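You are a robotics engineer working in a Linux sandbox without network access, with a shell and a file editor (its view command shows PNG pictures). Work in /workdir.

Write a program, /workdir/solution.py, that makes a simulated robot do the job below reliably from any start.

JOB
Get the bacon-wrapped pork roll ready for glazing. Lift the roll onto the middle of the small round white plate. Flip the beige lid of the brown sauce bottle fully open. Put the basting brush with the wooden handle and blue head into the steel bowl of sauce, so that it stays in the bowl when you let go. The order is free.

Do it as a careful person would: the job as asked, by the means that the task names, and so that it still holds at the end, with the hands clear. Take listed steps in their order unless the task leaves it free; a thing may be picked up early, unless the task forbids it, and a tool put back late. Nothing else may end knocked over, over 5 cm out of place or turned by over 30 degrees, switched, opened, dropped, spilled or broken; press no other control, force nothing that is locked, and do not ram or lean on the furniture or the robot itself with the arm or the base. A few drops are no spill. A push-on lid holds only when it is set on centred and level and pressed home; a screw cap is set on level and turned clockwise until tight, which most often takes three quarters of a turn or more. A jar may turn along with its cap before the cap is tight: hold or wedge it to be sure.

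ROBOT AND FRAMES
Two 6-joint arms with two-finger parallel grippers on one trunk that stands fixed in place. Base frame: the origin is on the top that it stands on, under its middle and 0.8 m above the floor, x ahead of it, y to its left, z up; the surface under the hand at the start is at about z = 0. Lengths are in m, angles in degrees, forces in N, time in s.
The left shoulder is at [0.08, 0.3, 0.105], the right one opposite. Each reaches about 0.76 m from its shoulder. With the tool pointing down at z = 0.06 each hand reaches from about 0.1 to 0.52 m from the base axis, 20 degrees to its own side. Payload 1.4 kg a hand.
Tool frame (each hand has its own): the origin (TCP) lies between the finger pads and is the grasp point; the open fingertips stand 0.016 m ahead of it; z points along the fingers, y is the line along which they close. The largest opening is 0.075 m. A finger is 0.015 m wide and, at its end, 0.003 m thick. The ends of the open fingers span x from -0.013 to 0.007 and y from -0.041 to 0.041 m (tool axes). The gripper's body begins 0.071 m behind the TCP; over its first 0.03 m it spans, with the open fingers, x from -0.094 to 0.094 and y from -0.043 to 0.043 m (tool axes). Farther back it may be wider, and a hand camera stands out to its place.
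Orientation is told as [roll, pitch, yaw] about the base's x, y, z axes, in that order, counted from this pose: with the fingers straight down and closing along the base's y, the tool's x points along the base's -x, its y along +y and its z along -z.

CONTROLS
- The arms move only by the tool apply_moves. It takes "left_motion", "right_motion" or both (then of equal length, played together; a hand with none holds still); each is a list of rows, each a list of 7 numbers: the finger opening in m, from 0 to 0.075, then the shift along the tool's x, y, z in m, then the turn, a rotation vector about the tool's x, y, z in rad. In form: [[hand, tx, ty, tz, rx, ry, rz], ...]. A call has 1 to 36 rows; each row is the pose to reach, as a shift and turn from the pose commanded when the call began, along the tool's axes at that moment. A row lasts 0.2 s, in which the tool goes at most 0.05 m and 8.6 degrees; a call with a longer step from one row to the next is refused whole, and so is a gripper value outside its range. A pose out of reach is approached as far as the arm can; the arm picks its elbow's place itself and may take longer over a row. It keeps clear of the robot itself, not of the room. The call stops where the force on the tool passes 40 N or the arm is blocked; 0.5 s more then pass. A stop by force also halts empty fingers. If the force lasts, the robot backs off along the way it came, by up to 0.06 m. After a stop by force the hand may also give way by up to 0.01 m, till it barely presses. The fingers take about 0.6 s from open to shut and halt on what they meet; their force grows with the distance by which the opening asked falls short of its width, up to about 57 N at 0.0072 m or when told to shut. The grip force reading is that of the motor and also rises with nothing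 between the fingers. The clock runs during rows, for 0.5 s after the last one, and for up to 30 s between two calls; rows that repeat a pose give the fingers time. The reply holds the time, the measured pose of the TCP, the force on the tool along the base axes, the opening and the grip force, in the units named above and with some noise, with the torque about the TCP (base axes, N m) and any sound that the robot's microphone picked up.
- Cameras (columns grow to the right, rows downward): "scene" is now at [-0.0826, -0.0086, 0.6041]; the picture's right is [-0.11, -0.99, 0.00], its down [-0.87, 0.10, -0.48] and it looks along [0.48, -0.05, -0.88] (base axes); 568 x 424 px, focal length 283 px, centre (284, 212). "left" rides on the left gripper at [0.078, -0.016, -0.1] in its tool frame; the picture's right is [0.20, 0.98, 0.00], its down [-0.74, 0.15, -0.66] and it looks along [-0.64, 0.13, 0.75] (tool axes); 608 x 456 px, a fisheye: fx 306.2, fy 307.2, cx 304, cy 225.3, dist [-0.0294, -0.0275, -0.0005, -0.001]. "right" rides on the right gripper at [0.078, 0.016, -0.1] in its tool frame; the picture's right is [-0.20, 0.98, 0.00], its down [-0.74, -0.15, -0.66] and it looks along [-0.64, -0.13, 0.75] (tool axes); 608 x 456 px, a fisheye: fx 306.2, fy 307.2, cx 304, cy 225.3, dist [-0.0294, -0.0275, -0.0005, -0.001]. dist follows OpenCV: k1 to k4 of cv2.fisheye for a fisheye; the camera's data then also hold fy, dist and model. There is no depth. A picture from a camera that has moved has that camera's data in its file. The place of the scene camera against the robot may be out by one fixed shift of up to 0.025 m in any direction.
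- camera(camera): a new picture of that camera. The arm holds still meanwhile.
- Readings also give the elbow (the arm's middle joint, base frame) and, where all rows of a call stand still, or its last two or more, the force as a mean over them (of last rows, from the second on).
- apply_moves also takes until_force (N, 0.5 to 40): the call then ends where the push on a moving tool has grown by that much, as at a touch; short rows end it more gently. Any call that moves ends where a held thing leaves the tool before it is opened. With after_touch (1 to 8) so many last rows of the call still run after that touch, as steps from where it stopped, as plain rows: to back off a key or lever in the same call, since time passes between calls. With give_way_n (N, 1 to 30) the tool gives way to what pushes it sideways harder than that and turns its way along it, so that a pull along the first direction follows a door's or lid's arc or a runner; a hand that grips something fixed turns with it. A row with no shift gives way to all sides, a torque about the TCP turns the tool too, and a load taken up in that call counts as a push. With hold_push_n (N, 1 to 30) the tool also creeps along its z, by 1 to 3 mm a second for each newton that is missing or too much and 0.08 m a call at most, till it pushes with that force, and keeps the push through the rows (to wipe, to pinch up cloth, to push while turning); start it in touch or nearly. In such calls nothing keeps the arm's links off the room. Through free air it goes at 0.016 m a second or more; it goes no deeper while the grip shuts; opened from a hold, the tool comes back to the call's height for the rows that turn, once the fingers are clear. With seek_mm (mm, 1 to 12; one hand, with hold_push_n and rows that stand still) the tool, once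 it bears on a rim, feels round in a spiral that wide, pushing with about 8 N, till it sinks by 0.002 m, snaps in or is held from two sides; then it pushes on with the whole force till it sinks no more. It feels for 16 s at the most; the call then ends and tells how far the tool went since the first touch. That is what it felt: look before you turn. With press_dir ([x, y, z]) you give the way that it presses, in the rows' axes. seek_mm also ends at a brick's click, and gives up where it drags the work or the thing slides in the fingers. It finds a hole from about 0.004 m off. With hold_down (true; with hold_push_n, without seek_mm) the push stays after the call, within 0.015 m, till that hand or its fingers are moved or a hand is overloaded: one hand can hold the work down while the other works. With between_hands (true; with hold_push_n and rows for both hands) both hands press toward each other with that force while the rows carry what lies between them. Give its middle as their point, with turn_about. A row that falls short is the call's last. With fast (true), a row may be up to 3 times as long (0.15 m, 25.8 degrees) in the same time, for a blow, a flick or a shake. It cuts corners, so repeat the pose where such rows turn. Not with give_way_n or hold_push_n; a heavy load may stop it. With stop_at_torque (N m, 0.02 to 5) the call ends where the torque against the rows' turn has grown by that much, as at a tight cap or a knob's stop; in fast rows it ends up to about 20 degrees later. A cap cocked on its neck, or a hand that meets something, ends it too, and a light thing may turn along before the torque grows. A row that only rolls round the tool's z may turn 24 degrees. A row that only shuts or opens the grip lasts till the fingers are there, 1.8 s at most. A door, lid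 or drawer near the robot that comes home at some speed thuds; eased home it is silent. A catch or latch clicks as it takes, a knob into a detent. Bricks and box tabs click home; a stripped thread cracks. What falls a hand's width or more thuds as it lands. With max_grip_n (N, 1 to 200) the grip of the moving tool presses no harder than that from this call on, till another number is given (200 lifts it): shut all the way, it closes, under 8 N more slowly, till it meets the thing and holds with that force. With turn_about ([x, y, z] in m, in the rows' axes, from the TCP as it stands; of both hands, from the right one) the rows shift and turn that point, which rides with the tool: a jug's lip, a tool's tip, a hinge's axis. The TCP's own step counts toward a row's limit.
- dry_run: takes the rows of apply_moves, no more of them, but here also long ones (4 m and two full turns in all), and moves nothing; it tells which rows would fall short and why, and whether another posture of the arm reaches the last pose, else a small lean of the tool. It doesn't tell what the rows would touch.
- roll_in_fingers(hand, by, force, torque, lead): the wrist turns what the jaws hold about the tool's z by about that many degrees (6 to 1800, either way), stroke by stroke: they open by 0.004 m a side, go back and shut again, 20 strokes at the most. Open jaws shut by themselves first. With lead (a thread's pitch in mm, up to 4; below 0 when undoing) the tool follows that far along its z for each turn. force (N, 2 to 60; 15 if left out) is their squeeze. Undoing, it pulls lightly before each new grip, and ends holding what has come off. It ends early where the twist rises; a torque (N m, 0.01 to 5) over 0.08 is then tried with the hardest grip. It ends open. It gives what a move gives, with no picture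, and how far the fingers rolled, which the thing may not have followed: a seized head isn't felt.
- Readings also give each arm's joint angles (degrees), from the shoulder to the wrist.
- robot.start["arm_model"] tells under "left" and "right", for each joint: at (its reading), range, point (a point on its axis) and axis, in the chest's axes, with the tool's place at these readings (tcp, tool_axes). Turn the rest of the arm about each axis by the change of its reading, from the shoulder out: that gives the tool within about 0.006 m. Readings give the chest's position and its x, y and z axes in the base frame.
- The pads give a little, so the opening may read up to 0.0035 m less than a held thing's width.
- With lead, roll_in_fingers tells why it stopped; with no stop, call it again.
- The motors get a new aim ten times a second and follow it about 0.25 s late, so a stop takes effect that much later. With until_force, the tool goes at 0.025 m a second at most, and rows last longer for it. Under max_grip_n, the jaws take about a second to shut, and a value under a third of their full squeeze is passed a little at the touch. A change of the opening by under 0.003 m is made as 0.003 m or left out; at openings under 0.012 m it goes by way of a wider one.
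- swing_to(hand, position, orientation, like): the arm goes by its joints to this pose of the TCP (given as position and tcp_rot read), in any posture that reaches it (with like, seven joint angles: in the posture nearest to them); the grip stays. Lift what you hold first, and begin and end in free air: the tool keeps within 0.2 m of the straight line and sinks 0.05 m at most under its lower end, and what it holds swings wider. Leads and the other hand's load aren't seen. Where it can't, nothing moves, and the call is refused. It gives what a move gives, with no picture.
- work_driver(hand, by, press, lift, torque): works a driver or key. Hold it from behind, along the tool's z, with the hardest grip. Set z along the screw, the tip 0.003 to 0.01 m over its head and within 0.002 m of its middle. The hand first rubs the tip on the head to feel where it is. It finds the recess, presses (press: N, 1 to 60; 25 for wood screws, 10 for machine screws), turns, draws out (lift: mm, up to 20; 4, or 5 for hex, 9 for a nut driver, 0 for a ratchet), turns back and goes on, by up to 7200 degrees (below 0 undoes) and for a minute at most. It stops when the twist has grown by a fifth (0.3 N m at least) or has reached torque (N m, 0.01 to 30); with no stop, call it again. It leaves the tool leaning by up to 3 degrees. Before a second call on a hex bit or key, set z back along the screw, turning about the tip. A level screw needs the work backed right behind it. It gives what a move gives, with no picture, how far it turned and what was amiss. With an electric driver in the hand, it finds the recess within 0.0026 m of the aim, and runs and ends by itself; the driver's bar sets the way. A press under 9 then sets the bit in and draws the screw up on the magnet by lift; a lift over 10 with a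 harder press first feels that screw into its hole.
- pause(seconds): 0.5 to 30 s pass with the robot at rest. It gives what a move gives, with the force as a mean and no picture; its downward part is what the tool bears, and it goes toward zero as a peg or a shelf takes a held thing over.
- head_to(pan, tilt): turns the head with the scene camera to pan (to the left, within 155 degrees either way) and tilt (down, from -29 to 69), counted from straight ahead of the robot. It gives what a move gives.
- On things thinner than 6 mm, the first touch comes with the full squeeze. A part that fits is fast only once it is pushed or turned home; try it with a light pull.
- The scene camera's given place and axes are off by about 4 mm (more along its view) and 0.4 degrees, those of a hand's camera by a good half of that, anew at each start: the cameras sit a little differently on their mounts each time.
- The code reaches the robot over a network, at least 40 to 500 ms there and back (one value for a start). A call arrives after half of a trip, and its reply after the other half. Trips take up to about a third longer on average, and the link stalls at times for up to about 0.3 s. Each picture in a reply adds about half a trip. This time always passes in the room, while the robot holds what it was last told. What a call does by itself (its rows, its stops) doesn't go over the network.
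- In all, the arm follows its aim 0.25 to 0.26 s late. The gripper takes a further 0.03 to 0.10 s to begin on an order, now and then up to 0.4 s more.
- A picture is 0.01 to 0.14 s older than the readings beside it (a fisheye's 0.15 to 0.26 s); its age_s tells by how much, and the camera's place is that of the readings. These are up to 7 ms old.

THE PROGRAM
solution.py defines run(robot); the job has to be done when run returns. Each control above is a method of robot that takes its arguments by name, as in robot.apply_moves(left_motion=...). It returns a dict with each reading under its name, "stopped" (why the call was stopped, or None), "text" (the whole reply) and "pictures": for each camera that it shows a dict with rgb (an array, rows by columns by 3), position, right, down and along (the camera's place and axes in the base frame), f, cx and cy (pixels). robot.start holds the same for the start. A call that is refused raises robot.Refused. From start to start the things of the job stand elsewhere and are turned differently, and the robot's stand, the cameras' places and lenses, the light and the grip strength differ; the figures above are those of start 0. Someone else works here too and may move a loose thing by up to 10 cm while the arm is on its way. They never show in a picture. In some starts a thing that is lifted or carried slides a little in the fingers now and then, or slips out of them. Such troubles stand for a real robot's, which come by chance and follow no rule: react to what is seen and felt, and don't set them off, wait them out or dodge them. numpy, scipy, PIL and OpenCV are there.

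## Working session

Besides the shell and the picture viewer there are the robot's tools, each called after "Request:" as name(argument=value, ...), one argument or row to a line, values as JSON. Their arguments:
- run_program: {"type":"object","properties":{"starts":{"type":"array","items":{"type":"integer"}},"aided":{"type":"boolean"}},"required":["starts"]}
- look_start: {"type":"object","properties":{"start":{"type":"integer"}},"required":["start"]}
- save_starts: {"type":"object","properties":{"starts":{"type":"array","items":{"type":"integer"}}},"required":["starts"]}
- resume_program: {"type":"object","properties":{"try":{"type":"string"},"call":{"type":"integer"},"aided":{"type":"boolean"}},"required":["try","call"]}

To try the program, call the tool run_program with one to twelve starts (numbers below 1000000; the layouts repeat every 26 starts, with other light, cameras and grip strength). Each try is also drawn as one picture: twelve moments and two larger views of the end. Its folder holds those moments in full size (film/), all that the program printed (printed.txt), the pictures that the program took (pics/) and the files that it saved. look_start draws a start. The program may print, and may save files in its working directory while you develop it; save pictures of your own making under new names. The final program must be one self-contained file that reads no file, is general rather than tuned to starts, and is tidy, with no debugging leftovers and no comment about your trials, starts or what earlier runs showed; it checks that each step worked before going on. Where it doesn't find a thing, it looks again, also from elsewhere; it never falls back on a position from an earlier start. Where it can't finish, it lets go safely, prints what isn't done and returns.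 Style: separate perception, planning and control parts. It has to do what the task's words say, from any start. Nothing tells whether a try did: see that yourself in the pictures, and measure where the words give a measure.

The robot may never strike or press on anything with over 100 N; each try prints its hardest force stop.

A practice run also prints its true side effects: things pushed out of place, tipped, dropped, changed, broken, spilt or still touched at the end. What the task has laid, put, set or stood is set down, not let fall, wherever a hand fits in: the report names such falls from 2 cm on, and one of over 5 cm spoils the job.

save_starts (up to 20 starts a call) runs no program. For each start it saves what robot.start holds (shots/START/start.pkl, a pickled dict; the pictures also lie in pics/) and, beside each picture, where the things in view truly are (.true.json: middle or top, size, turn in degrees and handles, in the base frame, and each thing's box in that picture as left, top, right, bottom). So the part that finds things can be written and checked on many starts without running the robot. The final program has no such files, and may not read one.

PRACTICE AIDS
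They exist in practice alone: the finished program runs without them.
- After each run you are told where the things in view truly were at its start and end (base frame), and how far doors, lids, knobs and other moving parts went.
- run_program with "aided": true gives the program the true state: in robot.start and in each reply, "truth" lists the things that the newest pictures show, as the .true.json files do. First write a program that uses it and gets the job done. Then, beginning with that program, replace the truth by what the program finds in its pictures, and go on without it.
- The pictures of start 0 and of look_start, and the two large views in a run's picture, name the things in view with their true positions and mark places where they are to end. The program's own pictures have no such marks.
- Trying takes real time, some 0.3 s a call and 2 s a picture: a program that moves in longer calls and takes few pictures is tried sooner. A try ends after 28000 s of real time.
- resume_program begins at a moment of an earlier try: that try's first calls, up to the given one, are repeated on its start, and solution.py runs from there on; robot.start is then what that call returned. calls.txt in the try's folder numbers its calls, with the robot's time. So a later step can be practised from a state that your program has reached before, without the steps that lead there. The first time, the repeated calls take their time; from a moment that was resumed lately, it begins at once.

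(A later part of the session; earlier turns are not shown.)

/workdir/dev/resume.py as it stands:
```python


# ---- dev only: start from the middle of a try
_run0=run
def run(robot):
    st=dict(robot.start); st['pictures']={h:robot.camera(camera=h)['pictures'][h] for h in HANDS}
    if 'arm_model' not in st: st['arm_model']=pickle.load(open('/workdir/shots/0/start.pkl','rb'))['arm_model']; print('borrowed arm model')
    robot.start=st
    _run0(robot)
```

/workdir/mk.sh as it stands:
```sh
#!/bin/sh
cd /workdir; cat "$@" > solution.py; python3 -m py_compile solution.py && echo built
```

```bash
cd /workdir && cat src/6_jobs.py
```

```text
# ---------------------------------------------------------------------------
# The jobs
# ---------------------------------------------------------------------------

ROUNDS, ATTEMPTS = 3, 5
FAILURES = (Trouble, ValueError, IndexError, cv2.error)  # a poor picture can make a fit break down
# Left-hand poses above all that stands on the table: position, azimuth, dip, spin.
SURVEY = [((0.36, 0.30, 0.25), 0, 66, 0), ((0.40, 0.25, 0.23), -25, 68, 35),
          ((0.30, 0.22, 0.30), -15, 55, -35), ((0.27, 0.16, 0.31), -45, 50, 10),
          ((0.36, 0.12, 0.30), -45, 55, -25), ((0.25, 0.27, 0.26), -10, 58, 40),
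          ((0.265, 0.33, 0.225), -20, 66, -10)]
SURVEY_SHIFTS = (0.0, -0.015, 0.008, -0.007)  # along x, so that no survey repeats the one before
BUMP_FORCE = 12.0
TOUCH_FORCE = 4.0
TAB_FORCES = (3, 6, 8, 9.5, 11, 13, 15, 17, 19, 21, 24)


class Cook:
    """Looks, plans, acts and checks, step by step."""

    def __init__(self, robot):
        self.rig = Rig(robot)
        self.eyes = Eyes(self.rig)
        self.world = World()
        self.calibration = Calibration(self.rig.models)
        self.survey_shifts = cycle(SURVEY_SHIFTS)
        self.sights = {}  # per arm and thing: the directions in which the hand has looked at it

    # -- Getting about ------------------------------------------------------

    def space(self, arm, opening=0.0):
        return Space(self.world, arm, max(arm.opening, opening), arm.load)

    def go(self, arm, pose, opening=None):
        if arm.load is None:
            arm.run(self.space(arm, opening or 0.0).route(pose, CRUISE_HEIGHT, BRISK), grip=opening)
        else:
            arm.run(self.space(arm).route(pose, CARRY_HEIGHT, GENTLE))
        arm.resync()
        if np.linalg.norm(arm.pose[0] - pose[0]) > 0.025:
            raise Trouble(f"the {arm.hand} arm did not get where it was sent")

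    def back_out(self, arm, distance=0.06):
        """Draws the hand back along its fingers, as far as it reaches."""
        for share in (1.0, 0.7, 0.4):
            path = arm.solve_all(straight(arm.target, backed(arm.target, share * distance), *GENTLE), arm.aim, 0.0)
            if path is not None:
                arm.play(path)
                break
        arm.resync()

    def withdraw(self, arm):
        """Sets down whatever the hand holds, lets go and parks the arm."""
        if arm.load is not None:
            thing = arm.load.thing
            if arm.holding:
                lowest = self.space(arm).measure(arm.aim)[1]
                arm.feel(moved(arm.target, -(lowest + 0.003) * UP), 2 * TOUCH_FORCE)
            state = thing.state_at(compose(arm.pose, arm.load.pose))
            thing.adopt(state if arm.holding else [*state[:2], thing.least_height(state), *state[3:]])
        if arm.load is not None or arm.holding:
            arm.open(arm.opening + 0.026)
        gap, lowest = self.space(arm).measure(arm.aim)
        if gap < 0.015 or lowest < 0.05:
            self.back_out(arm)
        if np.linalg.norm(arm.pose[0] - home_pose(arm)[0]) > 0.02:
            self.go(arm, home_pose(arm))

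    def withdraw_both(self):
        """A hand that holds something goes last."""
        for arm in sorted(self.rig.arms, key=lambda arm: arm.holding):
            try:
                self.withdraw(arm)
            except FAILURES as trouble:
                print(f"Parking: {trouble}.")

    # -- Looking ------------------------------------------------------------

    def survey(self, things):
        """Calibrates both hands from high poses, and looks for the things in the views taken there."""
        shots, shift = [], next(self.survey_shifts)
        for arm in self.rig.arms:
            poses = [(np.array([x + shift, y * arm.side, z]), pointing(azimuth * arm.side, dip, spin * arm.side))
                     for (x, y, z), azimuth, dip, spin in SURVEY]
            for q in [q for q in map(arm.solve, poses) if q is not None]:
                arm.run(arm.joint_path(arm.aim, q), grip=FULL_OPENING)
                arm.resync()
                shots.append((arm, arm.angles, self.eyes.hand(arm)))
                self.calibration.add(*shots[-1][1:])
            arm.run(arm.joint_path(arm.aim, arm.solve(home_pose(arm))))
            self.eyes.balance([view for owner, _, view in shots if owner is arm])
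        for finds in self.locate(things, shots):
            places = {arm.hand: state[:3] for arm, state, _ in finds}
            if len(places) == 2 and flat_distance(*places.values()) < 0.05:
                self.calibration.tie(places)
        for thing, finds in zip(things, self.locate(things, shots)):
            if finds:
                thing.adopt(max(finds, key=lambda find: find[2] - find[0].distance(find[1]))[1])

    def locate(self, things, shots):
        """Solves the calibration; then for each thing the arms that see it, with state and support."""
        if self.calibration.solve() > 1.5:
            raise Trouble("the hands' pictures do not agree with their poses")
        for arm, q, view in shots:
            view.position, view.rot = arm.model.camera_pose(q)
        views = {arm: [view for owner, _, view in shots if owner is arm] for arm in self.rig.arms}
        finds = [[(arm, *thing.detect(views[arm])) for arm in views] for thing in things]
        return [[find for find in each if find[2] >= thing.enough] for thing, each in zip(things, finds)]

    def prepare(self):
        """Calibrates all cameras, finds the things and notes what else stands on the table."""
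        arms = self.rig.arms
        postures = [(arm, q) for arm in arms for q in (arm.aim, arm.solve(home_pose(arm)))]
        self.survey(self.world.things)
        self.eyes.align_scene(self.eyes.scene(), self.world.known())
        self.refresh()
        self.world.set_clutter(self.calibration.landmarks(),
                               np.vstack([Body(arm, FULL_OPENING).spheres(q) for arm, q in postures]))

    def refresh(self):
        """Brings the places up to date with the scene camera; returns the things it does not show."""
        arms = self.rig.arms
        view = self.eyes.scene().without(
            np.vstack([Body(arm, arm.opening, arm.load).spheres(arm.angles) for arm in arms]))
        held = [arm.load.thing for arm in arms if arm.load is not None]
        return [thing for thing in self.world.things if thing not in held and not thing.observe_from_afar(view)]

    def search(self, things):
        """With both arms parked: makes sure of these things, by the scene camera or else the hands."""
        missing = [thing for thing in self.refresh() if thing in things]
        if missing:
            self.survey(missing)
        for thing in missing:
            if thing.state is None:
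                raise Trouble(f"the {thing.name} was not found")

    def nearest_arm(self, thing):
        return min(self.rig.arms, key=lambda arm: arm.distance(thing.place))

    def look(self, arm):
        """The hand's view, less what its own arm covers."""
        return self.eyes.hand(arm).without(Body(arm, arm.opening).parts(arm.angles)[2][:-2])

    def inspect(self, arm, things, unlike=()):
        """Goes where the hand's camera shows these things, best from a new side, and returns that view."""
        sights = self.sights.setdefault((arm, things[0]), [])
        earlier = len(sights)
        for _ in range(4):
            pose = self.space(arm).viewpoint(things, [*unlike, *sights[:earlier][-2:]], sights[earlier:])
            sights.append(pose[1][:, 2])
            self.go(arm, pose)
            view = past_load(arm, self.look(arm))
            if all([thing.observe(view) for thing in things]):
                return view
        raise Trouble(f"the {arm.hand} hand does not see the " + " and the ".join(thing.name for thing in things))

    def confirm(self, arm, thing, within):
        """A look from where the hand is: the thing has to be where it was taken to be."""
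        view = self.look(arm)
        if not thing.observe(view):
            raise Trouble(f"the {thing.name} is no longer where it was")
        if thing.drift > within:
            raise Trouble(f"the {thing.name} has moved")
        return view

    def check_load(self, errand, arm):
        """Makes sure that the thing is still held, and sees how it sits in the fingers."""
        if not errand.WIDTHS[0] < arm.opening < errand.WIDTHS[1]:
            raise Trouble(f"the {errand.thing.name} is not between the fingers")
        thing, view = errand.thing, self.look(arm)
        thing.adopt(thing.state_at(compose(arm.pose, arm.load.pose)))
        if thing.observe_held(view):
            arm.load = Load(thing, squared(compose(invert(arm.pose), thing.pose())))
        return past_load(arm, view)

    # -- The roll and the brush ----------------------------------------------

    def approach(self, errand):
        """Brings a hand over the thing, until the look from there agrees with the plan."""
        thing = errand.thing
        arm = self.nearest_arm(thing)
        self.inspect(arm, [thing], errand.approaches())
        arms = self.rig.arms
        for _ in range(4):
            grasp, planned = errand.plan_grasp(arms), thing.place.copy()
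            if grasp.arm is not arm:
                self.withdraw(arm)
                arm = grasp.arm
            else:
                self.go(arm, errand.pick_poses(grasp)[0], grasp.opening)
                if thing.observe(self.look(arm)) and flat_distance(planned, thing.place) < 0.015:
                    return grasp
            self.inspect(arm, [thing], errand.approaches())
            if flat_distance(planned, thing.place) < 0.03:
                arms = [arm]
        raise Trouble(f"the {thing.name} does not stay in its place")

    def touch_down(self, arm, deepest, width):
        """Brings the fingertips to just above the support. Leaning ones get lower once they are narrowed."""
        if not arm.feel(deepest, TOUCH_FORCE):
            return
        arm.line(moved(arm.target, 0.0015 * UP))
        if abs(deepest[1][2, 1]) > 0.07:
            arm.open(width)
            arm.feel(moved(arm.target, -0.008 * UP), TOUCH_FORCE)
            arm.line(moved(arm.target, 0.001 * UP))

    def pick_up(self, errand):
        grasp = self.approach(errand)
        thing, arm = errand.thing, grasp.arm
        _, grip, lifted = errand.pick_poses(grasp)
        errand.failed.append((arm, grasp.style))
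        arm.line(backed(grip, errand.HOVER - 0.015))
        if arm.feel(backed(grip, errand.TOUCH_DOWN), BUMP_FORCE) > 0.008:
            raise Trouble(f"the fingers met something on their way to the {thing.name}")
        if errand.TOUCH_DOWN:
            self.touch_down(arm, backed(grip, -errand.OVERREACH), errand.WIDTHS[1])
        arm.shut(errand.GRIP_FORCE)
        if not errand.WIDTHS[0] < arm.opening < errand.WIDTHS[1]:
            arm.open(grasp.opening)
            raise Trouble(f"the fingers did not close on the {thing.name}")
        errand.released = False
        place, _ = compose(invert(arm.pose), thing.pose())
        arm.load = Load(thing, squared((place * [1, 0, 1], grasp.pose[1].T)))
        arm.line(lifted)
        self.check_load(errand, arm)
        errand.failed.pop()
        return arm

    def set_down(self, errand, arm):
        self.refresh()
        for _ in range(4):
            direction = errand.plan_drop(arm)
            self.go(arm, errand.drop_poses(arm, arm.load, direction)[0])
            before = errand.goal.place.copy()
            if not errand.goal.observe(self.check_load(errand, arm)):
                self.inspect(arm, [errand.goal])
            if flat_distance(before, errand.goal.place) < 0.018:
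                break
        else:
            raise Trouble(f"the {errand.goal.name} does not stay in its place")
        _, over, near, _, _ = errand.drop_poses(arm, arm.load, direction)
        arm.line(over, near)
        self.check_load(errand, arm)
        _, _, near, home, _ = errand.drop_poses(arm, arm.load, direction)
        arm.settle(near)
        arm.feel(moved((arm.target[0], home[1]), home[0] - near[0]), TOUCH_FORCE)
        errand.thing.adopt(errand.thing.state_at(compose(arm.pose, arm.load.pose)))
        arm.open(arm.opening + 0.026)
        errand.released = True
        self.back_out(arm)

    def verify(self, errand, arm):
        """Looks at the thing and its goal, and in case of doubt again from another side."""
        for _ in range(2):
            self.inspect(arm, [errand.goal, errand.thing])
            if errand.is_done():
                return True
        return False

    def carry(self, errand):
        self.search([errand.thing, errand.goal])
        if errand.released and errand.is_done():
            arm = self.nearest_arm(errand.goal)
            if self.verify(errand, arm):
                return
            self.withdraw(arm)
        try:
            arm = self.pick_up(errand)
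        except OutOfReach:
            detour = errand.detour(self.rig.arms)
            if detour is None:
                raise
            self.set_down(detour, self.pick_up(detour))
            self.withdraw_both()
            arm = self.pick_up(errand)
        self.set_down(errand, arm)
        errand.thing.observe(self.look(arm))
        if not self.verify(errand, arm):
            raise Trouble(f"the {errand.thing.name} does not lie as it should in the {errand.goal.name}")

    # -- The lid --------------------------------------------------------------

    def study_bottle(self):
        """Finds the tab of the shut lid, by the scene camera and the hands."""
        bottle, views = self.world.bottle, [self.eyes.scene()]
        for arm in 2 * self.rig.arms:
            views.append(self.inspect(arm, [bottle]))
            self.withdraw(arm)
            if len(views) > 2 and bottle.find_tab(views):
                return
        raise Trouble("the lid's tab was not made out")

    def hold_bottle(self, plan):
        """The opening hand watches the bottle while the other one goes to it and takes hold."""
        bottle, holder, opener = self.world.bottle, plan.holder, plan.opener
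        self.inspect(holder, [bottle])
        if bottle.drift > 0.02:
            raise Trouble("the bottle has moved")
        before, grip = plan.hold_poses()
        self.go(holder, before, FULL_OPENING)
        opener.shut(15)
        self.go(opener, plan.watching())
        self.confirm(opener, bottle, 0.018)
        holder.settle(before)
        if holder.feel(moved(holder.target, grip[0] - before[0]), BUMP_FORCE) > 0.008:
            raise Trouble("the fingers met something on their way to the bottle")
        holder.shut(30)
        if abs(holder.opening - 2 * Bottle.RADIUS) > 0.007:
            raise Trouble("the fingers did not close on the bottle")

    def read_lid(self, plan):
        bottle = self.world.bottle
        if not bottle.find_lid(self.confirm(plan.opener, bottle, 0.02)):
            raise Trouble("the lid cannot be seen")
        return bottle.angle

    def snap_lid(self, plan):
        """Lifts the tab ever harder until it gives, while the bottle is held down."""
        holder, opener = plan.holder, plan.opener
        relaxed = holder.aim
        holder.press(relaxed, -6.0 * UP, holder.pose[0])
        opener.line(plan.before_tab())
        self.confirm(opener, self.world.bottle, 0.01)
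        before, under = plan.before_tab(), plan.under_tab()
        opener.line(before)
        opener.settle(before)
        opener.line(moved(opener.target, under[0] - before[0]), pace=SLOW)
        q = opener.path_through([moved(opener.target, 0.003 * UP)], SLOW)[-1]
        tip = compose(under, (plan.FINGERTIP, np.eye(3)))[0]
        for force in TAB_FORCES:
            opener.press(q, force * UP - (1.5 + 0.1 * force) * level(self.world.bottle.tab), tip)
            if compose(opener.pose, (plan.FINGERTIP, np.eye(3)))[0][2] - tip[2] > 0.018:
                break
        holder.run(holder.joint_path(holder.aim, relaxed, SLOW))
        opener.line(moved(opener.target, 0.012 * level(self.world.bottle.tab)), plan.watching())

    def open_lid(self):
        bottle = self.world.bottle
        self.search([bottle])
        if bottle.angle < 10:
            self.study_bottle()
        plan = LidPlan.choose(self.world, self.rig)
        self.hold_bottle(plan)
        beyond = 8
        for _ in range(5):
            angle = self.read_lid(plan)
            if angle >= plan.FULLY_OPEN - 4:
                break
            if angle < 20:
                self.snap_lid(plan)
                plan.reach += 0.002
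            else:
                plan.opener.line(*plan.sweep(angle, plan.FULLY_OPEN + beyond), pace=SLOW, rest=2)
                plan.opener.line(*plan.unsweep(), plan.watching())
                beyond += 7
        plan.holder.open(FULL_OPENING)
        self.back_out(plan.holder)
        if self.read_lid(plan) < plan.FULLY_OPEN - 6:
            raise Trouble("the lid is not fully open")

    # -- All together ---------------------------------------------------------

    def attempt(self, title, job):
        for _ in range(ATTEMPTS):
            try:
                job()
                return True
            except FAILURES as trouble:
                print(f"{title}: {trouble}.")
            finally:
                self.withdraw_both()
        return False

    def work(self):
        """Returns what is left undone. What fails in one round is tried again with a new calibration."""
        errands = {"Roll onto the plate": RollErrand(self.world), "Brush into the bowl": BrushErrand(self.world)}
        jobs = {title: partial(self.carry, errand) for title, errand in errands.items()}
        jobs["Lid open"] = self.open_lid
        undone = list(jobs)
        for _ in range(ROUNDS):
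            if not undone or not self.attempt("Looking round", self.prepare):
                break
            undone = [title for title in undone if not self.attempt(title, jobs[title])]
            self.attempt("Last look", self.refresh)
            undone += [title for title, errand in errands.items() if title not in undone and not errand.is_done()]
            self.calibration = Calibration(self.rig.models)
        return undone


def run(robot):
    undone = Cook(robot).work()
    print("Not done: " + "; ".join(undone) + "." if undone else "All three steps are done.")
```

```bash
cd /workdir && cat src/5_planning.py
```

```text
# ---------------------------------------------------------------------------
# Planning: clearances, routes, viewpoints, grasps and the work on the lid
# ---------------------------------------------------------------------------

LEAST_GAP, AMPLE_GAP = 0.005, 0.035
LEAST_SLACK, AMPLE_SLACK = 3.0, 12.0
LOW_THINGS = 0.02  # boards and trays up to this height do not show as clutter
CRUISE_HEIGHT, CARRY_HEIGHT = 0.1, 0.042
TRUNK = np.array([-0.02, 0.0, 0.8]), 0.06
# The robot keeps the rail of the fingers (tool frame) this far from its arm's foot (from the first joint).
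RAIL = beads([-0.025, -0.03, -0.055], [-0.025, 0.03, -0.055], 0.0, 3)
FOOT = beads([-0.012, -0.06, -0.009], [-0.012, 0.06, -0.009], 0.098, 7)


def finger_points(opening):
    return np.array([[x, side * (opening / 2 + y), z, 0.0] for z, back, front, thick in FINGER_SECTIONS
                     for x in np.linspace(back, front, 2 + int((front - back) / 0.018))
                     for y in (0, thick) for side in (-1, 1)])


def hand_spheres(camera):
    """Palm, motor and camera in the tool frame."""
    palm = [[x, y, -0.074, 0.012] for x in np.linspace(-0.085, -0.003, 6)
            for y in np.linspace(-0.036, 0.036, 5)]
    behind = np.asarray(camera) + [0.008, 0, -0.01]
    return np.vstack([palm, beads([-0.042, 0, -0.1], [-0.042, 0, -0.2], 0.031, 5),
                      beads([0, behind[1], -0.122], behind, 0.007, 5), [[*behind, 0.019]]])


def home_pose(arm):
    return np.array([0.27, 0.32 * arm.side, 0.26]), pointing(0, 55)


class Body:
    """One arm's shape: `ends` (fingers and load), `hand` and `links`, as spheres."""

    def __init__(self, arm, opening, load=None):
        self.arm = arm
        self.tool_ends = finger_points(opening)
        if load is not None:
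            self.tool_ends = np.vstack([self.tool_ends, placed(load.thing.SHAPE, load.pose)])
        self.tool_hand = hand_spheres(arm.model.told_mount[0])

    def parts(self, q):
        p, rot, points, axes = self.arm.chain.links(q + self.arm.model.offsets)
        wrist = unit(points[4] - points[5] - axes[5] * (axes[5] @ (points[4] - points[5])))
        links = np.vstack([beads(at_height(points[0], 0.03), points[1], 0.05, 3),
                           beads(points[1], points[2], 0.042, 7), beads(points[2], points[3], 0.045, 7),
                           beads(points[4], points[4] + 0.03 * wrist, 0.042, 2)])
        return placed(self.tool_ends, (p, rot)), placed(self.tool_hand, (p, rot)), links

    def spheres(self, q):
        return np.vstack(self.parts(q))


class Space:
    """The room that one arm has with that opening and load; `alone` takes the other arm as parked."""

    def __init__(self, world, arm, opening, load=None, alone=False):
        self.world = world
        self.arm = arm
        self.body = Body(arm, opening, load)
        self.foot = placed(FOOT, (arm.chain.points[0], np.eye(3)))
        self.things = [thing for thing in world.known() if load is None or thing is not load.thing]
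        other = arm.rig.other(arm)
        posture = other.solve(home_pose(other)) if alone else other.aim
        self.other = Body(other, other.opening).spheres(posture)

    def measure(self, q, touch=()):
        """The arm's least distance from all but what its ends may `touch`, and its hand's lowest height."""
        ends, hand, links = self.body.parts(q)
        rest = np.vstack([hand, links[3:]])
        whole = np.vstack([ends, rest])
        tool = whole[:len(ends) + len(hand)]
        clutter = self.world.clutter
        # Clutter reaches farther than its points, and the arm is slimmer than its spheres:
        # a pose that is clear only by the narrower measure is just acceptable.
        barely = LEAST_GAP + 0.001
        own = min(sphere_gap(tool, links[:7]), sphere_gap(placed(RAIL, self.arm.model.tool_pose(q)), self.foot))
        gaps = [max(column_gap(tool, clutter * [1, 1, 1.5], 0.03), min(column_gap(tool, clutter, 0.005), barely)),
                max(own, min(own + 0.008, barely)), sphere_gap(whole, self.other),
                (hand[:, 2] - hand[:, 3]).min() - LOW_THINGS, column_gap(tool, *TRUNK)]
        gaps += [thing.gap(rest if thing in touch else whole) for thing in self.things]
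        return min(gaps), (tool[:, 2] - tool[:, 3]).min()

    def rate(self, poses, touch=()):
        """From 0 to 2 for room and reach at these poses; minus infinity where one is impossible."""
        path = self.arm.solve_all(poses, slack=LEAST_SLACK)
        if path is None:
            return -np.inf
        gap = min(self.measure(q, touch)[0] for q in path)
        if gap < LEAST_GAP:
            return -np.inf
        return min(gap / AMPLE_GAP, 1) + min(min(map(self.arm.chain.slack, path)) / AMPLE_SLACK, 1)

    def _vias(self, start, goal):
        middle = straight(start, goal, np.linalg.norm(goal[0] - start[0]) / 1.9 + 1e-6, 360)[0]
        poses = [home_pose(self.arm)]
        for pose in (start, goal, middle):
            poses += [moved(pose, 0.05 * UP), moved(pose, 0.12 * UP), backed(pose, 0.06)]
            poses += [(at_height(pose[0], 0.27), pointing(self.arm.azimuth(pose[0]), 45))]
        poses += [moved(middle, 0.07 * level(direction)) for direction in range(0, 360, 90)]
        return [q for q in map(self.arm.solve, poses) if q is not None]

    def _leg(self, start, end, pace):
        tool_pose = self.arm.model.tool_pose
        return (self.arm.solve_all(straight(tool_pose(start), tool_pose(end), *pace), start, slack=0.0)
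                or self.arm.joint_path(start, end, pace))

    def _search(self, nodes, ramp, height):
        """The shortest clear chain of legs from the first node to the second, or None."""
        tool_pose = self.arm.model.tool_pose
        places = np.array([tool_pose(q)[0] for q in nodes])
        lengths = cdist(places, places) + 0.001 * cdist(nodes, nodes, "chebyshev") + 0.02
        chains = [(0, *vias, 1) for count in range(3) for vias in permutations(range(2, len(nodes)), count)]
        at_ends = np.array([self.measure(q) for q in nodes[:2]])

        def clear(q):
            """Next to its ends a route may be as tight and as low as they are."""
            away = np.linalg.norm(places[:2] - tool_pose(q)[0], axis=1)
            needed = np.minimum((at_ends + ramp * away[:, None]).min(0), (0.015 + 0.05 * ramp, height))
            return np.all(self.measure(q) >= needed - 0.004)

        verdicts = {}
        for chain in sorted(chains, key=lambda chain: lengths[chain[:-1], chain[1:]].sum()):
            legs = list(zip(chain, chain[1:]))
            for a, b in legs:
                if (a, b) not in verdicts and all(verdicts.get(leg, True) for leg in legs):
                    verdicts[a, b] = clear(nodes[b]) and all(map(clear, self._leg(nodes[a], nodes[b], (0.025, 8))))
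            if all(verdicts.get(leg) for leg in legs):
                return [(nodes[a], nodes[b]) for a, b in legs]
        return None

    def route(self, goal, height, pace):
        """Motor angles to a pose: the shortest way that keeps its distance and its height."""
        arm = self.arm
        ends = [arm.aim, arm.solve(goal)]
        if ends[1] is None:
            raise Trouble(f"the {arm.hand} arm cannot reach where it is to go")
        vias = self._vias(arm.target, goal)
        for ramp, spread in ((0.25, 0), (0.08, 0), (0.0, 0), (0.0, 12), (0.0, 20), (0.0, 30), (0.0, 30)):
            if spread:
                strewn = [q + np.random.normal(0, spread, len(q)) for q in 16 * ends]
                vias = vias[:1] + [q for q in strewn if arm.chain.slack(q) > LEAST_SLACK]
            legs = self._search(ends + vias, ramp, height)
            if legs:
                return [q for start, end in legs for q in self._leg(start, end, pace) + [end]][:-1]
        raise Trouble(f"no free way was found for the {arm.hand} arm")

    def viewpoint(self, things, unlike=(), tried=()):
        """A pose from which the hand's camera sees the things, best not along the `unlike` directions."""
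        arm, aim = self.arm, things[0].place
        points = [thing.spheres()[:, :3] for thing in things]
        screens = np.vstack([self.other] + [thing.spheres() for thing in self.things if thing not in things])
        lens = copy(arm.model.lens)
        lens.usable = ndimage.binary_erosion(lens.usable, iterations=20) & ~arm.model.gripper_mask(arm.opening)
        options = []
        for swing, dip, (back, out) in product(range(-120, 121, 20), (45, 60, 75, 90, 105),
                                               ((0.1, 0), (0.14, 0), (0.2, 0), (0.1, 0.06), (0.14, 0.07))):
            pose = backed((aim + out * level(arm.azimuth(aim)), pointing(arm.azimuth(aim) + swing, dip)), back)
            score = self.rate([pose])
            if score == -np.inf:
                continue
            lens.position, lens.rot = compose(pose, arm.model.mount())
            blocks = np.vstack([screens, self.body.parts(arm.solve(pose))[2]])
            shown = min(np.mean(lens.sees(lens.pixels(each)) & ~hidden(lens.position, each, blocks))
                        for each in points)
            along = pose[1][:, 2]
            novelty = min((np.linalg.norm(along - other) for other in unlike), default=1)
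            repeats = sum(np.linalg.norm(along - other) < 0.25 for other in tried)
            options.append((score + 4 * min(shown, 0.9) + 1.5 * min(novelty, 0.5) - 2 * repeats
                            - 0.002 * abs(swing) - 0.008 * abs(dip - 65) - 40 * (back + out - 0.1) ** 2, pose))
        return best_of(options, f"the {arm.hand} hand has no view of the {things[0].name}")


def best_of(options, otherwise):
    """The choice with the highest score among pairs of score and choice."""
    score, choice = max(options, key=lambda option: option[0], default=(-np.inf, None))
    if score == -np.inf:
        raise OutOfReach(otherwise)
    return choice


def squared(pose):
    """A long thing's pose in the tool frame, once the jaws have turned its sides to face them."""
    place, axes = pose
    normal = unit(np.cross(axes[:, 0], [0, np.sign(axes[1, 1]), 0]))
    return place, np.column_stack([axes[:, 0], np.cross(normal, axes[:, 0]), normal])


Grasp = namedtuple("Grasp", "arm style pose opening")  # the tool's pose in the thing's frame


class Errand:
    """How one thing is taken up and set down at its goal."""

    HOVER = 0.07      # length of the straight approach
    LIFT = 0.03
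    GRIP_FORCE = 0.0
    WIDTHS = ()       # finger openings that show a proper hold
    TOUCH_DOWN = 0.0  # the last stretch of the approach, on which the fingers may meet the support
    OVERREACH = 0.0   # how far past the planned grip they feel for it

    def __init__(self, world, thing, goal):
        self.world, self.thing, self.goal = world, thing, goal
        self.failed = []
        self.released = False  # whether the hand has set it down at its goal

    def grasps(self):
        """Yields a style, the tool's pose in the thing's frame, the opening and a penalty."""
        raise NotImplementedError

    def stations(self, direction):
        """The thing's poses, headed that way: over the goal, nearly there, and pressed home."""
        raise NotImplementedError

    def is_done(self):
        raise NotImplementedError

    def detour(self, arms):
        """An errand that has to come first where no grasp leads to the goal, or None."""
        return None

    def approaches(self):
        """The directions in which the fingers are likely to come."""
        return [pointing(self.thing.state[3] + end, 75)[:, 2] for end in (0, 180)]

    def pick_poses(self, grasp):
        """Tool poses: hovering, gripping, lifted."""
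        pose = compose(self.thing.pose(), grasp.pose)
        return backed(pose, self.HOVER), pose, moved(pose, self.LIFT * UP)

    def drop_poses(self, arm, load, direction):
        """Tool poses: with the goal in view, the three stations, and drawn back."""
        over, near, home = (compose(pose, invert(load.pose)) for pose in self.stations(direction))
        camera = compose(over, arm.model.told_mount)[0]
        ray = over[1] @ [-0.3, 0.0, 0.95]
        spot = camera + ray * (self.goal.place[2] - camera[2]) / min(ray[2], -0.3)
        return moved(over, at_height(self.goal.place - spot, 0)), over, near, home, backed(near, 0.05)

    def _drops(self, arm, load, width, step):
        space = Space(self.world, arm, width + 0.02, load, alone=True)
        empty = Space(self.world, arm, width + 0.02, alone=True)
        empty.things = space.things
        for direction in range(0, 360, step):
            poses = self.drop_poses(arm, load, direction)
            score = space.rate(poses[:4], touch=(self.goal,))
            if score > -np.inf:
                yield min(score, empty.rate(poses[3:], touch=(self.world.plate,))), direction

    def plan_drop(self, arm):
        """The heading in which to set the held thing down."""
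        now = heading(compose(arm.target, arm.load.pose)[1][:, 0])
        return best_of([(score - 0.002 * abs(wrap(direction - now)), direction)
                        for score, direction in self._drops(arm, arm.load, arm.opening, 10)],
                       f"the {self.thing.name} cannot be brought to the {self.goal.name}")

    def _rate_pick(self, grasp):
        """The fingers had better miss the plate and the roll, but may graze them."""
        poses = self.pick_poses(grasp)
        fingers = placed(finger_points(grasp.opening), poses[1])
        grazed = [thing for thing in (self.world.plate, self.world.roll)
                  if thing is not self.thing and thing.state is not None]
        depth = sum(max(0.0, 0.01 - thing.gap(fingers)) for thing in grazed)
        space = Space(self.world, grasp.arm, grasp.opening, alone=True)
        return space.rate(poses, (self.thing, *grazed)) - 70 * depth

    def plan_grasp(self, arms):
        """The best grasp with which the goal is reached too; those that cannot win are not rated."""
        options, best = [], -np.inf
        for (style, pose, opening, penalty), arm in product(sorted(self.grasps(), key=lambda row: row[3]), arms):
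            if 3.9 - penalty < best:
                break
            grasp = Grasp(arm, style, pose, opening)
            score = self._rate_pick(grasp) - penalty - 0.3 * self.failed.count((arm, style))
            if score + 1.9 > best:
                drops = self._drops(arm, Load(self.thing, squared(invert(pose))), np.mean(self.WIDTHS), 20)
                score += max(drops, default=[-np.inf])[0]
                if score > best and arm.is_allowed(self.pick_poses(grasp)[:2]):
                    best = score
                    options.append((score, grasp))
        return best_of(options, f"no hand can take the {self.thing.name} to the {self.goal.name}")


class RollErrand(Errand):
    GRIP_FORCE = 6.0
    WIDTHS = (0.038, 0.064)
    OFF_CENTRE = 0.014

    def __init__(self, world):
        super().__init__(world, world.roll, world.plate)

    def grasps(self):
        for end, dip, lean in product((0, 180), (50, 58, 65, 75, 90, 105, 120), (0, -15, 15)):
            rot = turn([1, 0, 0], lean) @ pointing(end, dip)
            lowest = placed(finger_points(FULL_OPENING), (np.zeros(3), rot))[:, 2].min()
            rise = max(0.001, 0.006 - Roll.HEIGHT - lowest)
            yield (end, dip, lean), (rise * UP, rot), FULL_OPENING, 0.03 * abs(lean) + 0.004 * abs(dip - 70)

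    def resting_place(self):
        return self.goal.place + (Plate.FLOOR - Plate.HEIGHT + Roll.HEIGHT) * UP

    def stations(self, direction):
        return [(self.resting_place() + rise * UP, turn(UP, direction)) for rise in (0.045, 0.016, -0.008)]

    def is_done(self):
        return flat_distance(self.thing.place, self.goal.place) < self.OFF_CENTRE


class BrushErrand(Errand):
    HOVER = 0.075
    LIFT = 0.045
    GRIP_FORCE = 25.0
    WIDTHS = (0.007, 0.024)
    TOUCH_DOWN, OVERREACH = 0.014, 0.008
    GRIPS = (0.033, 0.057, 0.08)  # from its middle toward the handle's end, the best first
    LEANS = (0, -7, 7)            # of the fingers, round the handle

    def __init__(self, world, goal=None):
        super().__init__(world, world.brush, goal or world.bowl)

    def grasps(self):
        for end, dip, lean, along, opening in product((180, 0), (45, 55, 70, 80, 90, 105, 120),
                                                      self.LEANS, self.GRIPS, (0.045, 0.03)):
            rot = turn([1, 0, 0], lean) @ pointing(end, dip)
            penalty = (0.006 * abs(dip - 80) + 0.1 * abs(lean) + 15 * abs(along - self.GRIPS[0])
                       + 20 * (0.045 - opening))
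            yield (end, dip, lean, along), (np.array([-along, 0, 0]) - 0.005 * rot[:, 2], rot), opening, penalty

    def stations(self, direction):
        """The head goes to the foot of the far wall: only from there does the brush not tip out."""
        poses = []
        for out, height, slope in ((0.022, 0.072, -8), (0.032, 0.013, -29), (0.041, 0.008, -29.5)):
            axes = Brush.axes([0, 0, 0, direction, slope])
            tip = self.goal.place + out * level(direction) + (height - Bowl.HEIGHT) * UP
            poses.append((tip - Brush.HALF_LENGTH * axes[:, 0], axes))
        return poses

    def is_done(self):
        tip, rim = self.thing.tip, self.goal.place
        return flat_distance(tip, rim) < Bowl.RADIUS and tip[2] < rim[2] - 0.025 and self.thing.state[4] < -18

    def detour(self, arms):
        """To a roomy place near by, away from the arms' feet."""
        others = [thing for thing in self.world.known() if thing is not self.thing]
        options = []
        for radius in (0.05, 0.08, 0.11):
            for place in circle(at_height(self.thing.place, 0), radius, 16):
                room = min(*(thing.gap(np.array([[*place, 0.07]])) for thing in others),
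                           *(arm.distance(place) - 0.18 for arm in arms), place[0] - 0.16)
                options.append((min(room, 0.03) - 0.1 * (radius + flat_distance(place, self.goal.place)), place))
        shift = BrushShift(self.world, Spot(best_of(options, "there is no room for the brush")))
        shift.failed = self.failed
        return shift


class BrushShift(BrushErrand):
    """Takes the brush wherever a hand can, and lays it down where the handle can be gripped well."""

    WIDTHS = (0.007, 0.027)
    GRIPS = (0.012, -0.008, -0.028, 0.033, 0.057, 0.08)
    LEANS = (0, -7, 7, -14, 14)

    def stations(self, direction):
        return [(at_height(self.goal.place, z), turn(UP, direction)) for z in (0.055, 0.025, -0.006)]


class LidPlan:
    """One hand holds the bottle; the other lifts the tab with its shut fingers and turns the lid over."""

    FINGERTIP = np.array([0.001, 0.0, TIP_AHEAD])
    FULLY_OPEN = 150.0

    def __init__(self, bottle, holder, hold, opener, slant, dip):
        self.bottle, self.holder, self.opener = bottle, holder, opener
        self.hold = hold    # rotation of the holding hand
        self.slant = slant  # of the opening fingers, against the way from the tab to the hinge
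        self.dip = dip
        self.reach = 0.008  # of the fingertips past the middle of the tab

    def hold_poses(self):
        """In front of the bottle, and round its body."""
        grip = backed((self.bottle.place - 0.061 * UP, self.hold), -0.003)
        return backed(grip, 0.057), grip

    def _with_tip_at(self, point):
        rot = pointing(self.bottle.tab + 180 + self.slant, self.dip, -90 * np.sign(self.slant))
        return point - rot @ self.FINGERTIP, rot

    def under_tab(self):
        sine = np.sin(np.radians(self.slant))
        return self._with_tip_at(self.bottle.place + (0.0215 + 0.0042 * abs(sine)) * level(self.bottle.tab)
                                 + self.reach * sine * level(self.bottle.tab - 90)
                                 - (0.0045 + 0.012 * np.sin(np.radians(self.dip))) * UP)

    def before_tab(self):
        return moved(self.under_tab(), -0.035 * level(self.bottle.tab + 180 + self.slant))

    def watching(self):
        return moved(backed(self.under_tab(), 0.065), 0.04 * UP)

    def on_arc(self, angle, radius=0.037):
        hinge, axes = self.bottle.lid_pose(angle)
        return self._with_tip_at(hinge + radius * axes[:, 0] - 0.003 * np.sign(self.slant) * axes[:, 1])

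    def sweep(self, start, end):
        """From outside under the raised lid, and round the hinge."""
        entry = float(np.clip(start - 16, 6, 110))
        return ([self.on_arc(entry, 0.057), self.on_arc(entry, 0.045)]
                + [self.on_arc(angle) for angle in np.linspace(entry + 18, end, 2 + int((end - entry) / 15))])

    def unsweep(self):
        """Back from the open lid and out."""
        return [self.on_arc(110, 0.042), self.on_arc(90, 0.055), backed(self.on_arc(90, 0.055), 0.05)]

    def opener_poses(self):
        return [self.watching(), self.before_tab(), self.under_tab(), self.on_arc(30), self.on_arc(90),
                self.on_arc(self.FULLY_OPEN + 10), self.unsweep()[-1]]

    @classmethod
    def choose(cls, world, rig):
        bottle = world.bottle
        swept = np.vstack([bottle.lid_spheres(angle) for angle in (50, 100, cls.FULLY_OPEN)])
        options = []
        for holder in rig.arms:
            opener = rig.other(holder)
            holding, opening = Space(world, holder, FULL_OPENING, alone=True), Space(world, opener, 0, alone=True)
            holds, flips = [], []
            for swing, dip in product(range(-80, 81, 10), (5, 13)):
                plan = cls(bottle, holder, pointing(holder.azimuth(bottle.place) + swing, dip), opener, 0, 0)
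                score = holding.rate(plan.hold_poses(), (bottle,)) - 0.02 * dip
                if score > -np.inf:
                    shape = np.vstack([holding.body.spheres(q) for q in holder.solve_all(plan.hold_poses())])
                    holds.append((score, plan.hold, shape))
            for slant, sign, dip in product((45, 58, 70, 80, 90, 100), (-1, 1), (2, 14, 25)):
                plan = cls(bottle, holder, None, opener, sign * slant, dip)
                score = opening.rate(plan.opener_poses(), (bottle,)) - 0.02 * (abs(slant - 73) + dip)
                fingers = placed(finger_points(0), plan.on_arc(cls.FULLY_OPEN + 5))
                if score > -np.inf and column_gap(fingers, bottle.place, Bottle.CAP_RADIUS) > 0.001:
                    shape = np.vstack([opening.body.spheres(q) for q in opener.solve_all(plan.opener_poses())])
                    flips.append((score, plan, np.vstack([shape, swept])))
            for (hold_score, hold, shape), (score, plan, other) in product(holds, flips):
                gap = sphere_gap(shape, other)
                if gap > LEAST_GAP:
                    options.append((hold_score + score + min(gap / 0.025, 1),
                                    cls(bottle, holder, hold, opener, plan.slant, plan.dip)))
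        return best_of(options, "the hands cannot get at the bottle's lid")
```

```bash
cd /workdir && grep -n "" runs/033_start83/log.txt | sed -n 1,200p | cut -c1-200 | head -120; ls runs/033_start83 | head -20
```

```text
1:   solve 0.39 68 [-0.3  0.9 -0.6  0.8  2.3 -1.4  0.7  0.5 -2.8] [ 1.1  0.8 -0.3 -0.7  1.9 -1.7 -0.   0.8 -0.1]
2:   detect plate v7 left [ 0.3817 -0.0605  0.0188] 0.68
3:   detect plate v14 right [ 0.3824 -0.0696  0.017 ] 0.95
4:   detect bowl v7 left [ 0.45   -0.2353  0.0453] 0.44
5:   detect bowl v14 right [ 0.4448 -0.2337  0.0496] 0.84
6:   detect roll v7 left [  0.4381   0.2416   0.0373 100.4691] 0.83
7:   detect roll v14 right [ 0.4331  0.2599  0.0408 95.8153] 0.65
8:   detect brush v7 left [  0.2545  -0.2157   0.0229 269.2307   7.6514] 0.7
9:   detect brush v14 right [  0.2563  -0.2201   0.0188 269.222    9.1983] 0.99
10:   detect bottle v7 left [0.2433 0.0549 0.185 ] 0.83
11:   detect bottle v14 right [0.2419 0.049  0.184 ] 0.91
12:   solve 0.4 159 [-0.4  0.9 -0.5  0.8  2.3 -1.4  0.7  0.5 -2.9] [ 1.   0.9 -0.4 -0.7  1.9 -1.7 -0.1  0.7 -0.1]
13:   detect plate v7 left [ 0.382  -0.0602  0.0186] 0.68
14:   detect plate v14 right [ 0.383  -0.0704  0.0171] 0.95
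15:   detect bowl v7 left [ 0.4507 -0.2354  0.0452] 0.44
16:   detect bowl v14 right [ 0.4449 -0.2346  0.0498] 0.84
17:   detect roll v7 left [  0.4383   0.2419   0.0372 100.5511] 0.84
18:   detect roll v14 right [ 0.4328  0.2586  0.0426 93.9213] 0.62
19:   detect brush v7 left [  0.2549  -0.2144   0.0228 269.2323   8.014 ] 0.66
20:   detect brush v14 right [  0.2565  -0.2205   0.0189 269.1059   9.2075] 0.99
21:   detect bottle v7 left [0.2435 0.0552 0.185 ] 0.84
22:   detect bottle v14 right [0.2428 0.0488 0.1841] 0.91
23:   detect plate v15 scene [ 0.3844 -0.0625  0.0403] 1.0
24:   detect bowl v15 scene [ 0.4577 -0.2332  0.0608] 0.79
25:   detect roll v15 scene [ 0.4493  0.2398  0.053  99.1622] 0.94
26:   detect brush v15 scene [  0.2646  -0.2167   0.0292 266.1723  12.9112] 0.99
27:   detect bottle v15 scene [0.2578 0.0585 0.1861] 0.86
28:   align_scene [-0.0119 -0.0026 -0.0093]
29:   set_clutter 77
30:#34 l t69 cpu17.4 go<inspect n6 aim [0.389 0.25  0.124] err [-1.4 -1.7  0.3] F [0.3, 0.8, 1.6] w 0.0751 
31:   detect roll v18 left [  0.4409   0.2413   0.0369 100.474 ] 0.91
32:   observe roll True [  0.4409   0.2413   0.0369 100.474 ]
33:   plan_grasp left (180, 75, 0) 0.075
34:#39 l t74 cpu0.7 go<approach n10 aim [0.438 0.259 0.106] err [ 0.6 -0.7  0.9] F [-0.2, -0.2, 0.9] w 0.0751 
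35:   detect roll v19 left [ 0.4348  0.2424  0.0346 96.7748] 0.79
36:   observe roll True [ 0.4352  0.2445  0.0414 98.1708]
37:#41 l t75 cpu0.3 pick_up<carry n1 aim [0.433 0.259 0.096] err [-0.7  1.3 -0. ] F [4.4, -0.2, 0.7] w 0.0751 
38:#42 l t78 cpu0.0 feel<pick_up n11 aim [0.435 0.245 0.042] err [-0.8  0.1  0.2] F [-1.3, -0.1, 1.3] w 0.0751 
39:#43 l t82 cpu0.0 shut<pick_up n1 aim [0.435 0.245 0.042] err [ 0.7  0.2 -0.1] F [-2.1, 1.2, 0.1] w 0.0525 
40:#44 l t83 cpu0.0 pick_up<carry n2 aim [0.435 0.245 0.072] err [-1.4  0.7 -4.5] F [0.7, 0.3, -4.1] w 0.0496 
41:   load v20 [ 0.1 -0.   0.9] change [0. 0. 0.] 0.0 [ 0.4338  0.2451  0.0671 97.9762]
42:   plan_drop 160
43:#47 l t90 cpu0.6 go<set_down n24 aim [ 0.405 -0.06   0.074] err [-1.9  0.8 -1.4] F [-5.5, 4.7, -4.4] w 0.0493 
44:   load v22 [ 0.1 -0.   0.9] change [0. 0. 0.] 0.0 [  0.4033  -0.0595   0.0717 159.4849]
45:   detect plate v22 left [ 0.3848 -0.063   0.0182] 1.0
46:   observe plate True [ 0.3848 -0.063   0.0182]
47:#49 l t93 cpu0.1 set_down<carry n4 aim [ 0.385 -0.063  0.046] err [-2.   0.2 -3.6] F [5.8, -6.2, -0.9] w 0.0493 
48:   load v23 [ 0.1 -0.   0.9] change [0. 0. 0.] 0.0 [  0.3828  -0.0628   0.0415 159.6005]
49:#51 l t94 cpu0.1 settle<set_down n1 aim [ 0.387 -0.063  0.05 ] err [-0.6 -0.7 -0.9] F [-2.7, 3.1, -3.4] w 0.0493 
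50:#52 l t95 cpu0.0 settle<set_down n1 aim [ 0.385 -0.062  0.047] err [-1.4  0.4 -2.8] F [4.4, -5.0, -1.9] w 0.0493 
51:#53 l t97 cpu0.0 feel<set_down n5 aim [ 0.384 -0.062  0.032] err [0. 0. 0.] F [-3.6, 3.6, -1.2] w 0.0493 stopped in row 5 (left hand): the force on the tool changed by as much as was asked; the com
52:#54 l t99 cpu0.0 open<set_down n1 aim [ 0.384 -0.062  0.032] err [ 0.6  0.  -1.3] F [1.0, -0.6, -0.8] w 0.0751 
53:#55 l t100 cpu0.0 back_out<set_down n4 aim [ 0.37  -0.057  0.09 ] err [ 1.2  0.6 -2.7] F [2.5, -2.8, -0.3] w 0.0751 
54:   detect roll v24 left [  0.3842  -0.0644   0.0374 161.0661] 0.76
55:   observe roll True [  0.3842  -0.0644   0.0374 161.0661]
56:#57 l t106 cpu1.2 go<inspect n13 aim [ 0.383 -0.013  0.105] err [-0.2 -1.4  1. ] F [-3.7, 1.6, -0.5] w 0.0751 
57:   detect plate v25 left [ 0.3852 -0.0648  0.0196] 0.98
58:   observe plate True [ 0.3849 -0.0639  0.0193]
59:   detect roll v25 left [  0.3848  -0.0747   0.0195 160.4297] 0.93
60:   observe roll True [  0.3862  -0.0651   0.0277 159.9863]
61:   verify True 0.0018
62:#59 l t110 cpu0.5 go<withdraw n15 aim [0.27 0.32 0.26] err [-0.8 -0.4 -1.3] F [0.9, 0.8, 0.3] w 0.0751 
63:#61 r t114 cpu0.7 go<inspect n6 aim [ 0.209 -0.205  0.105] err [-3.9  0.5  2. ] F [0.4, 0.0, 0.9] w 0.0751 
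64:   detect brush v27 right [  0.2521  -0.2191   0.0227 267.5651  11.0292] 0.94
65:   observe brush True [  0.2521  -0.2191   0.0227 267.5651  11.0292]
66:   plan_grasp right (180, 80, 0, 0.033) 0.045
67:#64 r t120 cpu1.2 go<approach n17 aim [ 0.254 -0.185  0.096] err [-1.7  0.4  0.2] F [1.7, 1.5, 2.0] w 0.0449 
68:   detect brush v28 right [  0.2521  -0.2191   0.0227 267.5651  11.0292] 0.0
69:   observe brush False [  0.2521  -0.2191   0.0227 267.5651  11.0292]
70:#66 r t124 cpu0.9 go<inspect n9 aim [ 0.22  -0.282  0.093] err [-1.  -0.9  0.2] F [-0.6, -0.2, 2.1] w 0.0449 
71:   detect brush v29 right [  0.2521  -0.2191   0.0227 267.5651  11.0292] 0.0
72:   observe brush False [  0.2521  -0.2191   0.0227 267.5651  11.0292]
73:#68 r t126 cpu0.9 go<inspect n2 aim [ 0.229 -0.264  0.109] err [-2.   1.  -0.6] F [-1.5, 0.0, -1.5] w 0.0449 
74:   detect brush v30 right [  0.2521  -0.2191   0.0227 267.5651  11.0292] 0.0
75:   observe brush False [  0.2521  -0.2191   0.0227 267.5651  11.0292]
76:#70 r t131 cpu0.9 go<inspect n11 aim [ 0.226 -0.22   0.119] err [-1.2 -0.4 -0.3] F [-0.8, -1.5, -0.4] w 0.0449 
77:   detect brush v31 right [  0.1588  -0.2707  -0.0025 289.1855   3.3791] 0.87
78:   observe brush True [  0.1574  -0.2682   0.0056 289.1855   3.3791]
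79:   plan_grasp right (180, 80, -28, 0.033) 0.045
80:#73 r t143 cpu7.8 go<approach n17 aim [ 0.185 -0.234  0.074] err [-0.9  0.8  1. ] F [-0.5, -0.6, 0.9] w 0.0449 
81:   detect brush v32 right [  0.1523  -0.2681   0.0041 291.0031   3.4849] 0.98
82:   observe brush True [  0.1541  -0.2673   0.0081 290.3011   0.7604]
83:#75 r t146 cpu0.7 pick_up<carry n1 aim [ 0.174 -0.236  0.064] err [-0.2 -0.5 -1.1] F [2.4, 1.1, -0.3] w 0.0449 
84:#76 r t149 cpu0.0 feel<pick_up n10 aim [ 0.155 -0.237  0.026] err [0. 0. 0.] F [0.1, 0.1, 1.5] w 0.0449 stopped in row 11 (right hand): the force on the tool changed by as much as was asked; the co
85:#77 r t150 cpu0.0 feel<pick_up n5 aim [ 0.155 -0.237  0.026] err [0. 0. 0.] F [-0.8, -0.5, 1.3] w 0.0449 stopped in row 2 (right hand): the force on the tool changed by as much as was asked; the co
86:#78 r t151 cpu0.0 pick_up<carry n1 aim [ 0.155 -0.237  0.027] err [ 0.4  0.5 -1.1] F [-1.0, -0.7, -0.5] w 0.0449 
87:#79 r t155 cpu0.0 shut<pick_up n1 aim [ 0.155 -0.237  0.027] err [-0.4  0.9 -1. ] F [-1.6, -1.1, 1.0] w 0.0 
88:#80 r t157 cpu0.0 open<pick_up n1 aim [ 0.155 -0.237  0.027] err [-0.   0.4 -1. ] F [0.3, 1.4, -0.1] w 0.0455 
89:TROUBLE the fingers did not close on the brush
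90:#81 r t159 cpu0.0 back_out<withdraw n5 aim [ 0.184 -0.236  0.08 ] err [-0.6  1.4 -1. ] F [-2.0, 0.4, -0.2] w 0.0455 
91:#82 r t163 cpu0.1 go<withdraw n17 aim [ 0.27 -0.32  0.26] err [-1.6 -0.7 -1.8] F [0.2, -0.1, -0.9] w 0.0455 
92:#84 r t166 cpu0.6 go<inspect n6 aim [ 0.22  -0.244  0.148] err [ 2.6 -2.7  1.2] F [0.9, -0.1, 1.3] w 0.0455 
93:   detect brush v34 right [  0.1571  -0.2701  -0.007  289.3126   6.0458] 1.0
94:   observe brush True [  0.1547  -0.2674   0.0095 289.6693   0.168 ]
95:   plan_grasp right (180, 80, -28, 0.08) 0.045
96:#87 r t178 cpu7.8 go<approach n13 aim [ 0.167 -0.192  0.079] err [ 1.7  0.4 -0.4] F [-1.0, -0.2, 0.7] w 0.0455 
97:   detect brush v35 right [  0.1559  -0.2717   0.01   291.6512   5.0412] 0.95
98:   observe brush True [  0.1548  -0.2675   0.0098 289.8222  -0.2441]
99:#89 r t180 cpu0.6 pick_up<carry n1 aim [ 0.16  -0.193  0.067] err [ 0.1 -1.1  0.4] F [2.2, 0.5, 0.9] w 0.0455 
100:#90 r t183 cpu0.0 feel<pick_up n10 aim [ 0.137 -0.192  0.027] err [-0.2  0.9  0.3] F [0.1, -0.7, 0.8] w 0.0455 
101:#91 r t184 cpu0.0 feel<pick_up n5 aim [ 0.136 -0.192  0.026] err [0. 0. 0.] F [-1.5, -1.5, 0.8] w 0.0455 stopped in row 2 (right hand): the force on the tool changed by as much as was asked; the c
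102:#92 r t186 cpu0.0 pick_up<carry n1 aim [ 0.136 -0.192  0.028] err [ 0.7  0.5 -1. ] F [-0.9, -0.7, -0.2] w 0.0455 
103:#93 r t189 cpu0.0 shut<pick_up n1 aim [ 0.136 -0.192  0.028] err [ 0.9  0.3 -1.1] F [-0.1, 0.3, 0.2] w 0.0 
104:#94 r t191 cpu0.0 open<pick_up n1 aim [ 0.136 -0.192  0.028] err [ 0.9  0.3 -1.1] F [0.1, -0.1, -0.6] w 0.0447 
105:TROUBLE the fingers did not close on the brush
106:#95 r t193 cpu0.0 back_out<withdraw n5 aim [ 0.166 -0.192  0.08 ] err [-0.5  1.5 -2. ] F [-2.4, -0.6, -0.9] w 0.0447 
107:#96 r t198 cpu0.1 go<withdraw n16 aim [ 0.27 -0.32  0.26] err [-0.7 -0.7 -1.3] F [0.0, 0.0, -2.3] w 0.0447 
108:#98 r t200 cpu0.6 go<inspect n5 aim [ 0.187 -0.232  0.145] err [ 1.7 -0.4  0.7] F [0.7, 0.2, 2.4] w 0.0447 
109:   detect brush v37 right [  0.1551  -0.2667   0.009  289.4644  -0.0179] 0.98
110:   observe brush True [  0.1546  -0.2664   0.0105 289.6384  -0.4229]
111:   plan_grasp right (180, 70, -28, 0.08) 0.045
112:#102 r t215 cpu9.1 go<approach n19 aim [ 0.17  -0.205  0.077] err [1.7 1.9 0.1] F [-0.6, 0.5, 0.7] w 0.0447 
113:   detect brush v38 right [  0.1548  -0.2705   0.0087 291.0758   4.211 ] 0.97
114:   observe brush True [  0.1544  -0.266    0.0106 289.5716  -0.0888]
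115:#104 r t217 cpu0.7 pick_up<carry n2 aim [ 0.162 -0.202  0.065] err [ 0.2 -1.1  0.1] F [0.3, -1.2, 0.7] w 0.0447 
116:#105 r t220 cpu0.0 feel<pick_up n10 aim [ 0.138 -0.194  0.027] err [ 0.3 -1.6 -0. ] F [0.3, -0.8, 1.9] w 0.0447 
117:#106 r t222 cpu0.0 feel<pick_up n5 aim [ 0.138 -0.196  0.026] err [0. 0. 0.] F [-1.7, -1.8, 1.6] w 0.0447 stopped in row 2 (right hand): the force on the tool changed by as much as was asked; the 
118:#107 r t223 cpu0.0 pick_up<carry n1 aim [ 0.138 -0.196  0.028] err [ 0.4  1.1 -0.6] F [-0.6, -1.6, -1.3] w 0.0447 
119:#108 r t227 cpu0.0 shut<pick_up n1 aim [ 0.138 -0.196  0.028] err [-0.4  1.  -0.3] F [0.5, 0.0, 0.1] w 0.0 
120:#109 r t229 cpu0.0 open<pick_up n1 aim [ 0.138 -0.196  0.028] err [-0.3  0.9 -0.3] F [-0.3, 0.1, 0.5] w 0.0447 
calls.txt
film
film.png
log.txt
pics
printed.txt
solution.py
v001.pkl
v002.pkl
v003.pkl
v004.pkl
v005.pkl
v006.pkl
v007.pkl
v008.pkl
v009.pkl
v010.pkl
v011.pkl
v012.pkl
v013.pkl
```

```bash
cd /workdir && sed -n 58,74p runs/033_start83/calls.txt | cut -c1-160; ./mk.sh src/[1-6]_*.py dev/log.py dev/resume.py
```

```text
58 105.8 s camera
59 110.3 s apply_moves
60 110.5 s camera
61 113.5 s apply_moves
62 113.7 s camera
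63 114.8 s dry_run
64 119.6 s apply_moves
65 119.8 s camera
66 123.6 s apply_moves
67 123.9 s camera
68 126.2 s apply_moves
69 126.5 s camera
70 130.7 s apply_moves
71 130.9 s camera
72 136.1 s dry_run
73 143.4 s apply_moves
74 143.6 s camera
built
```

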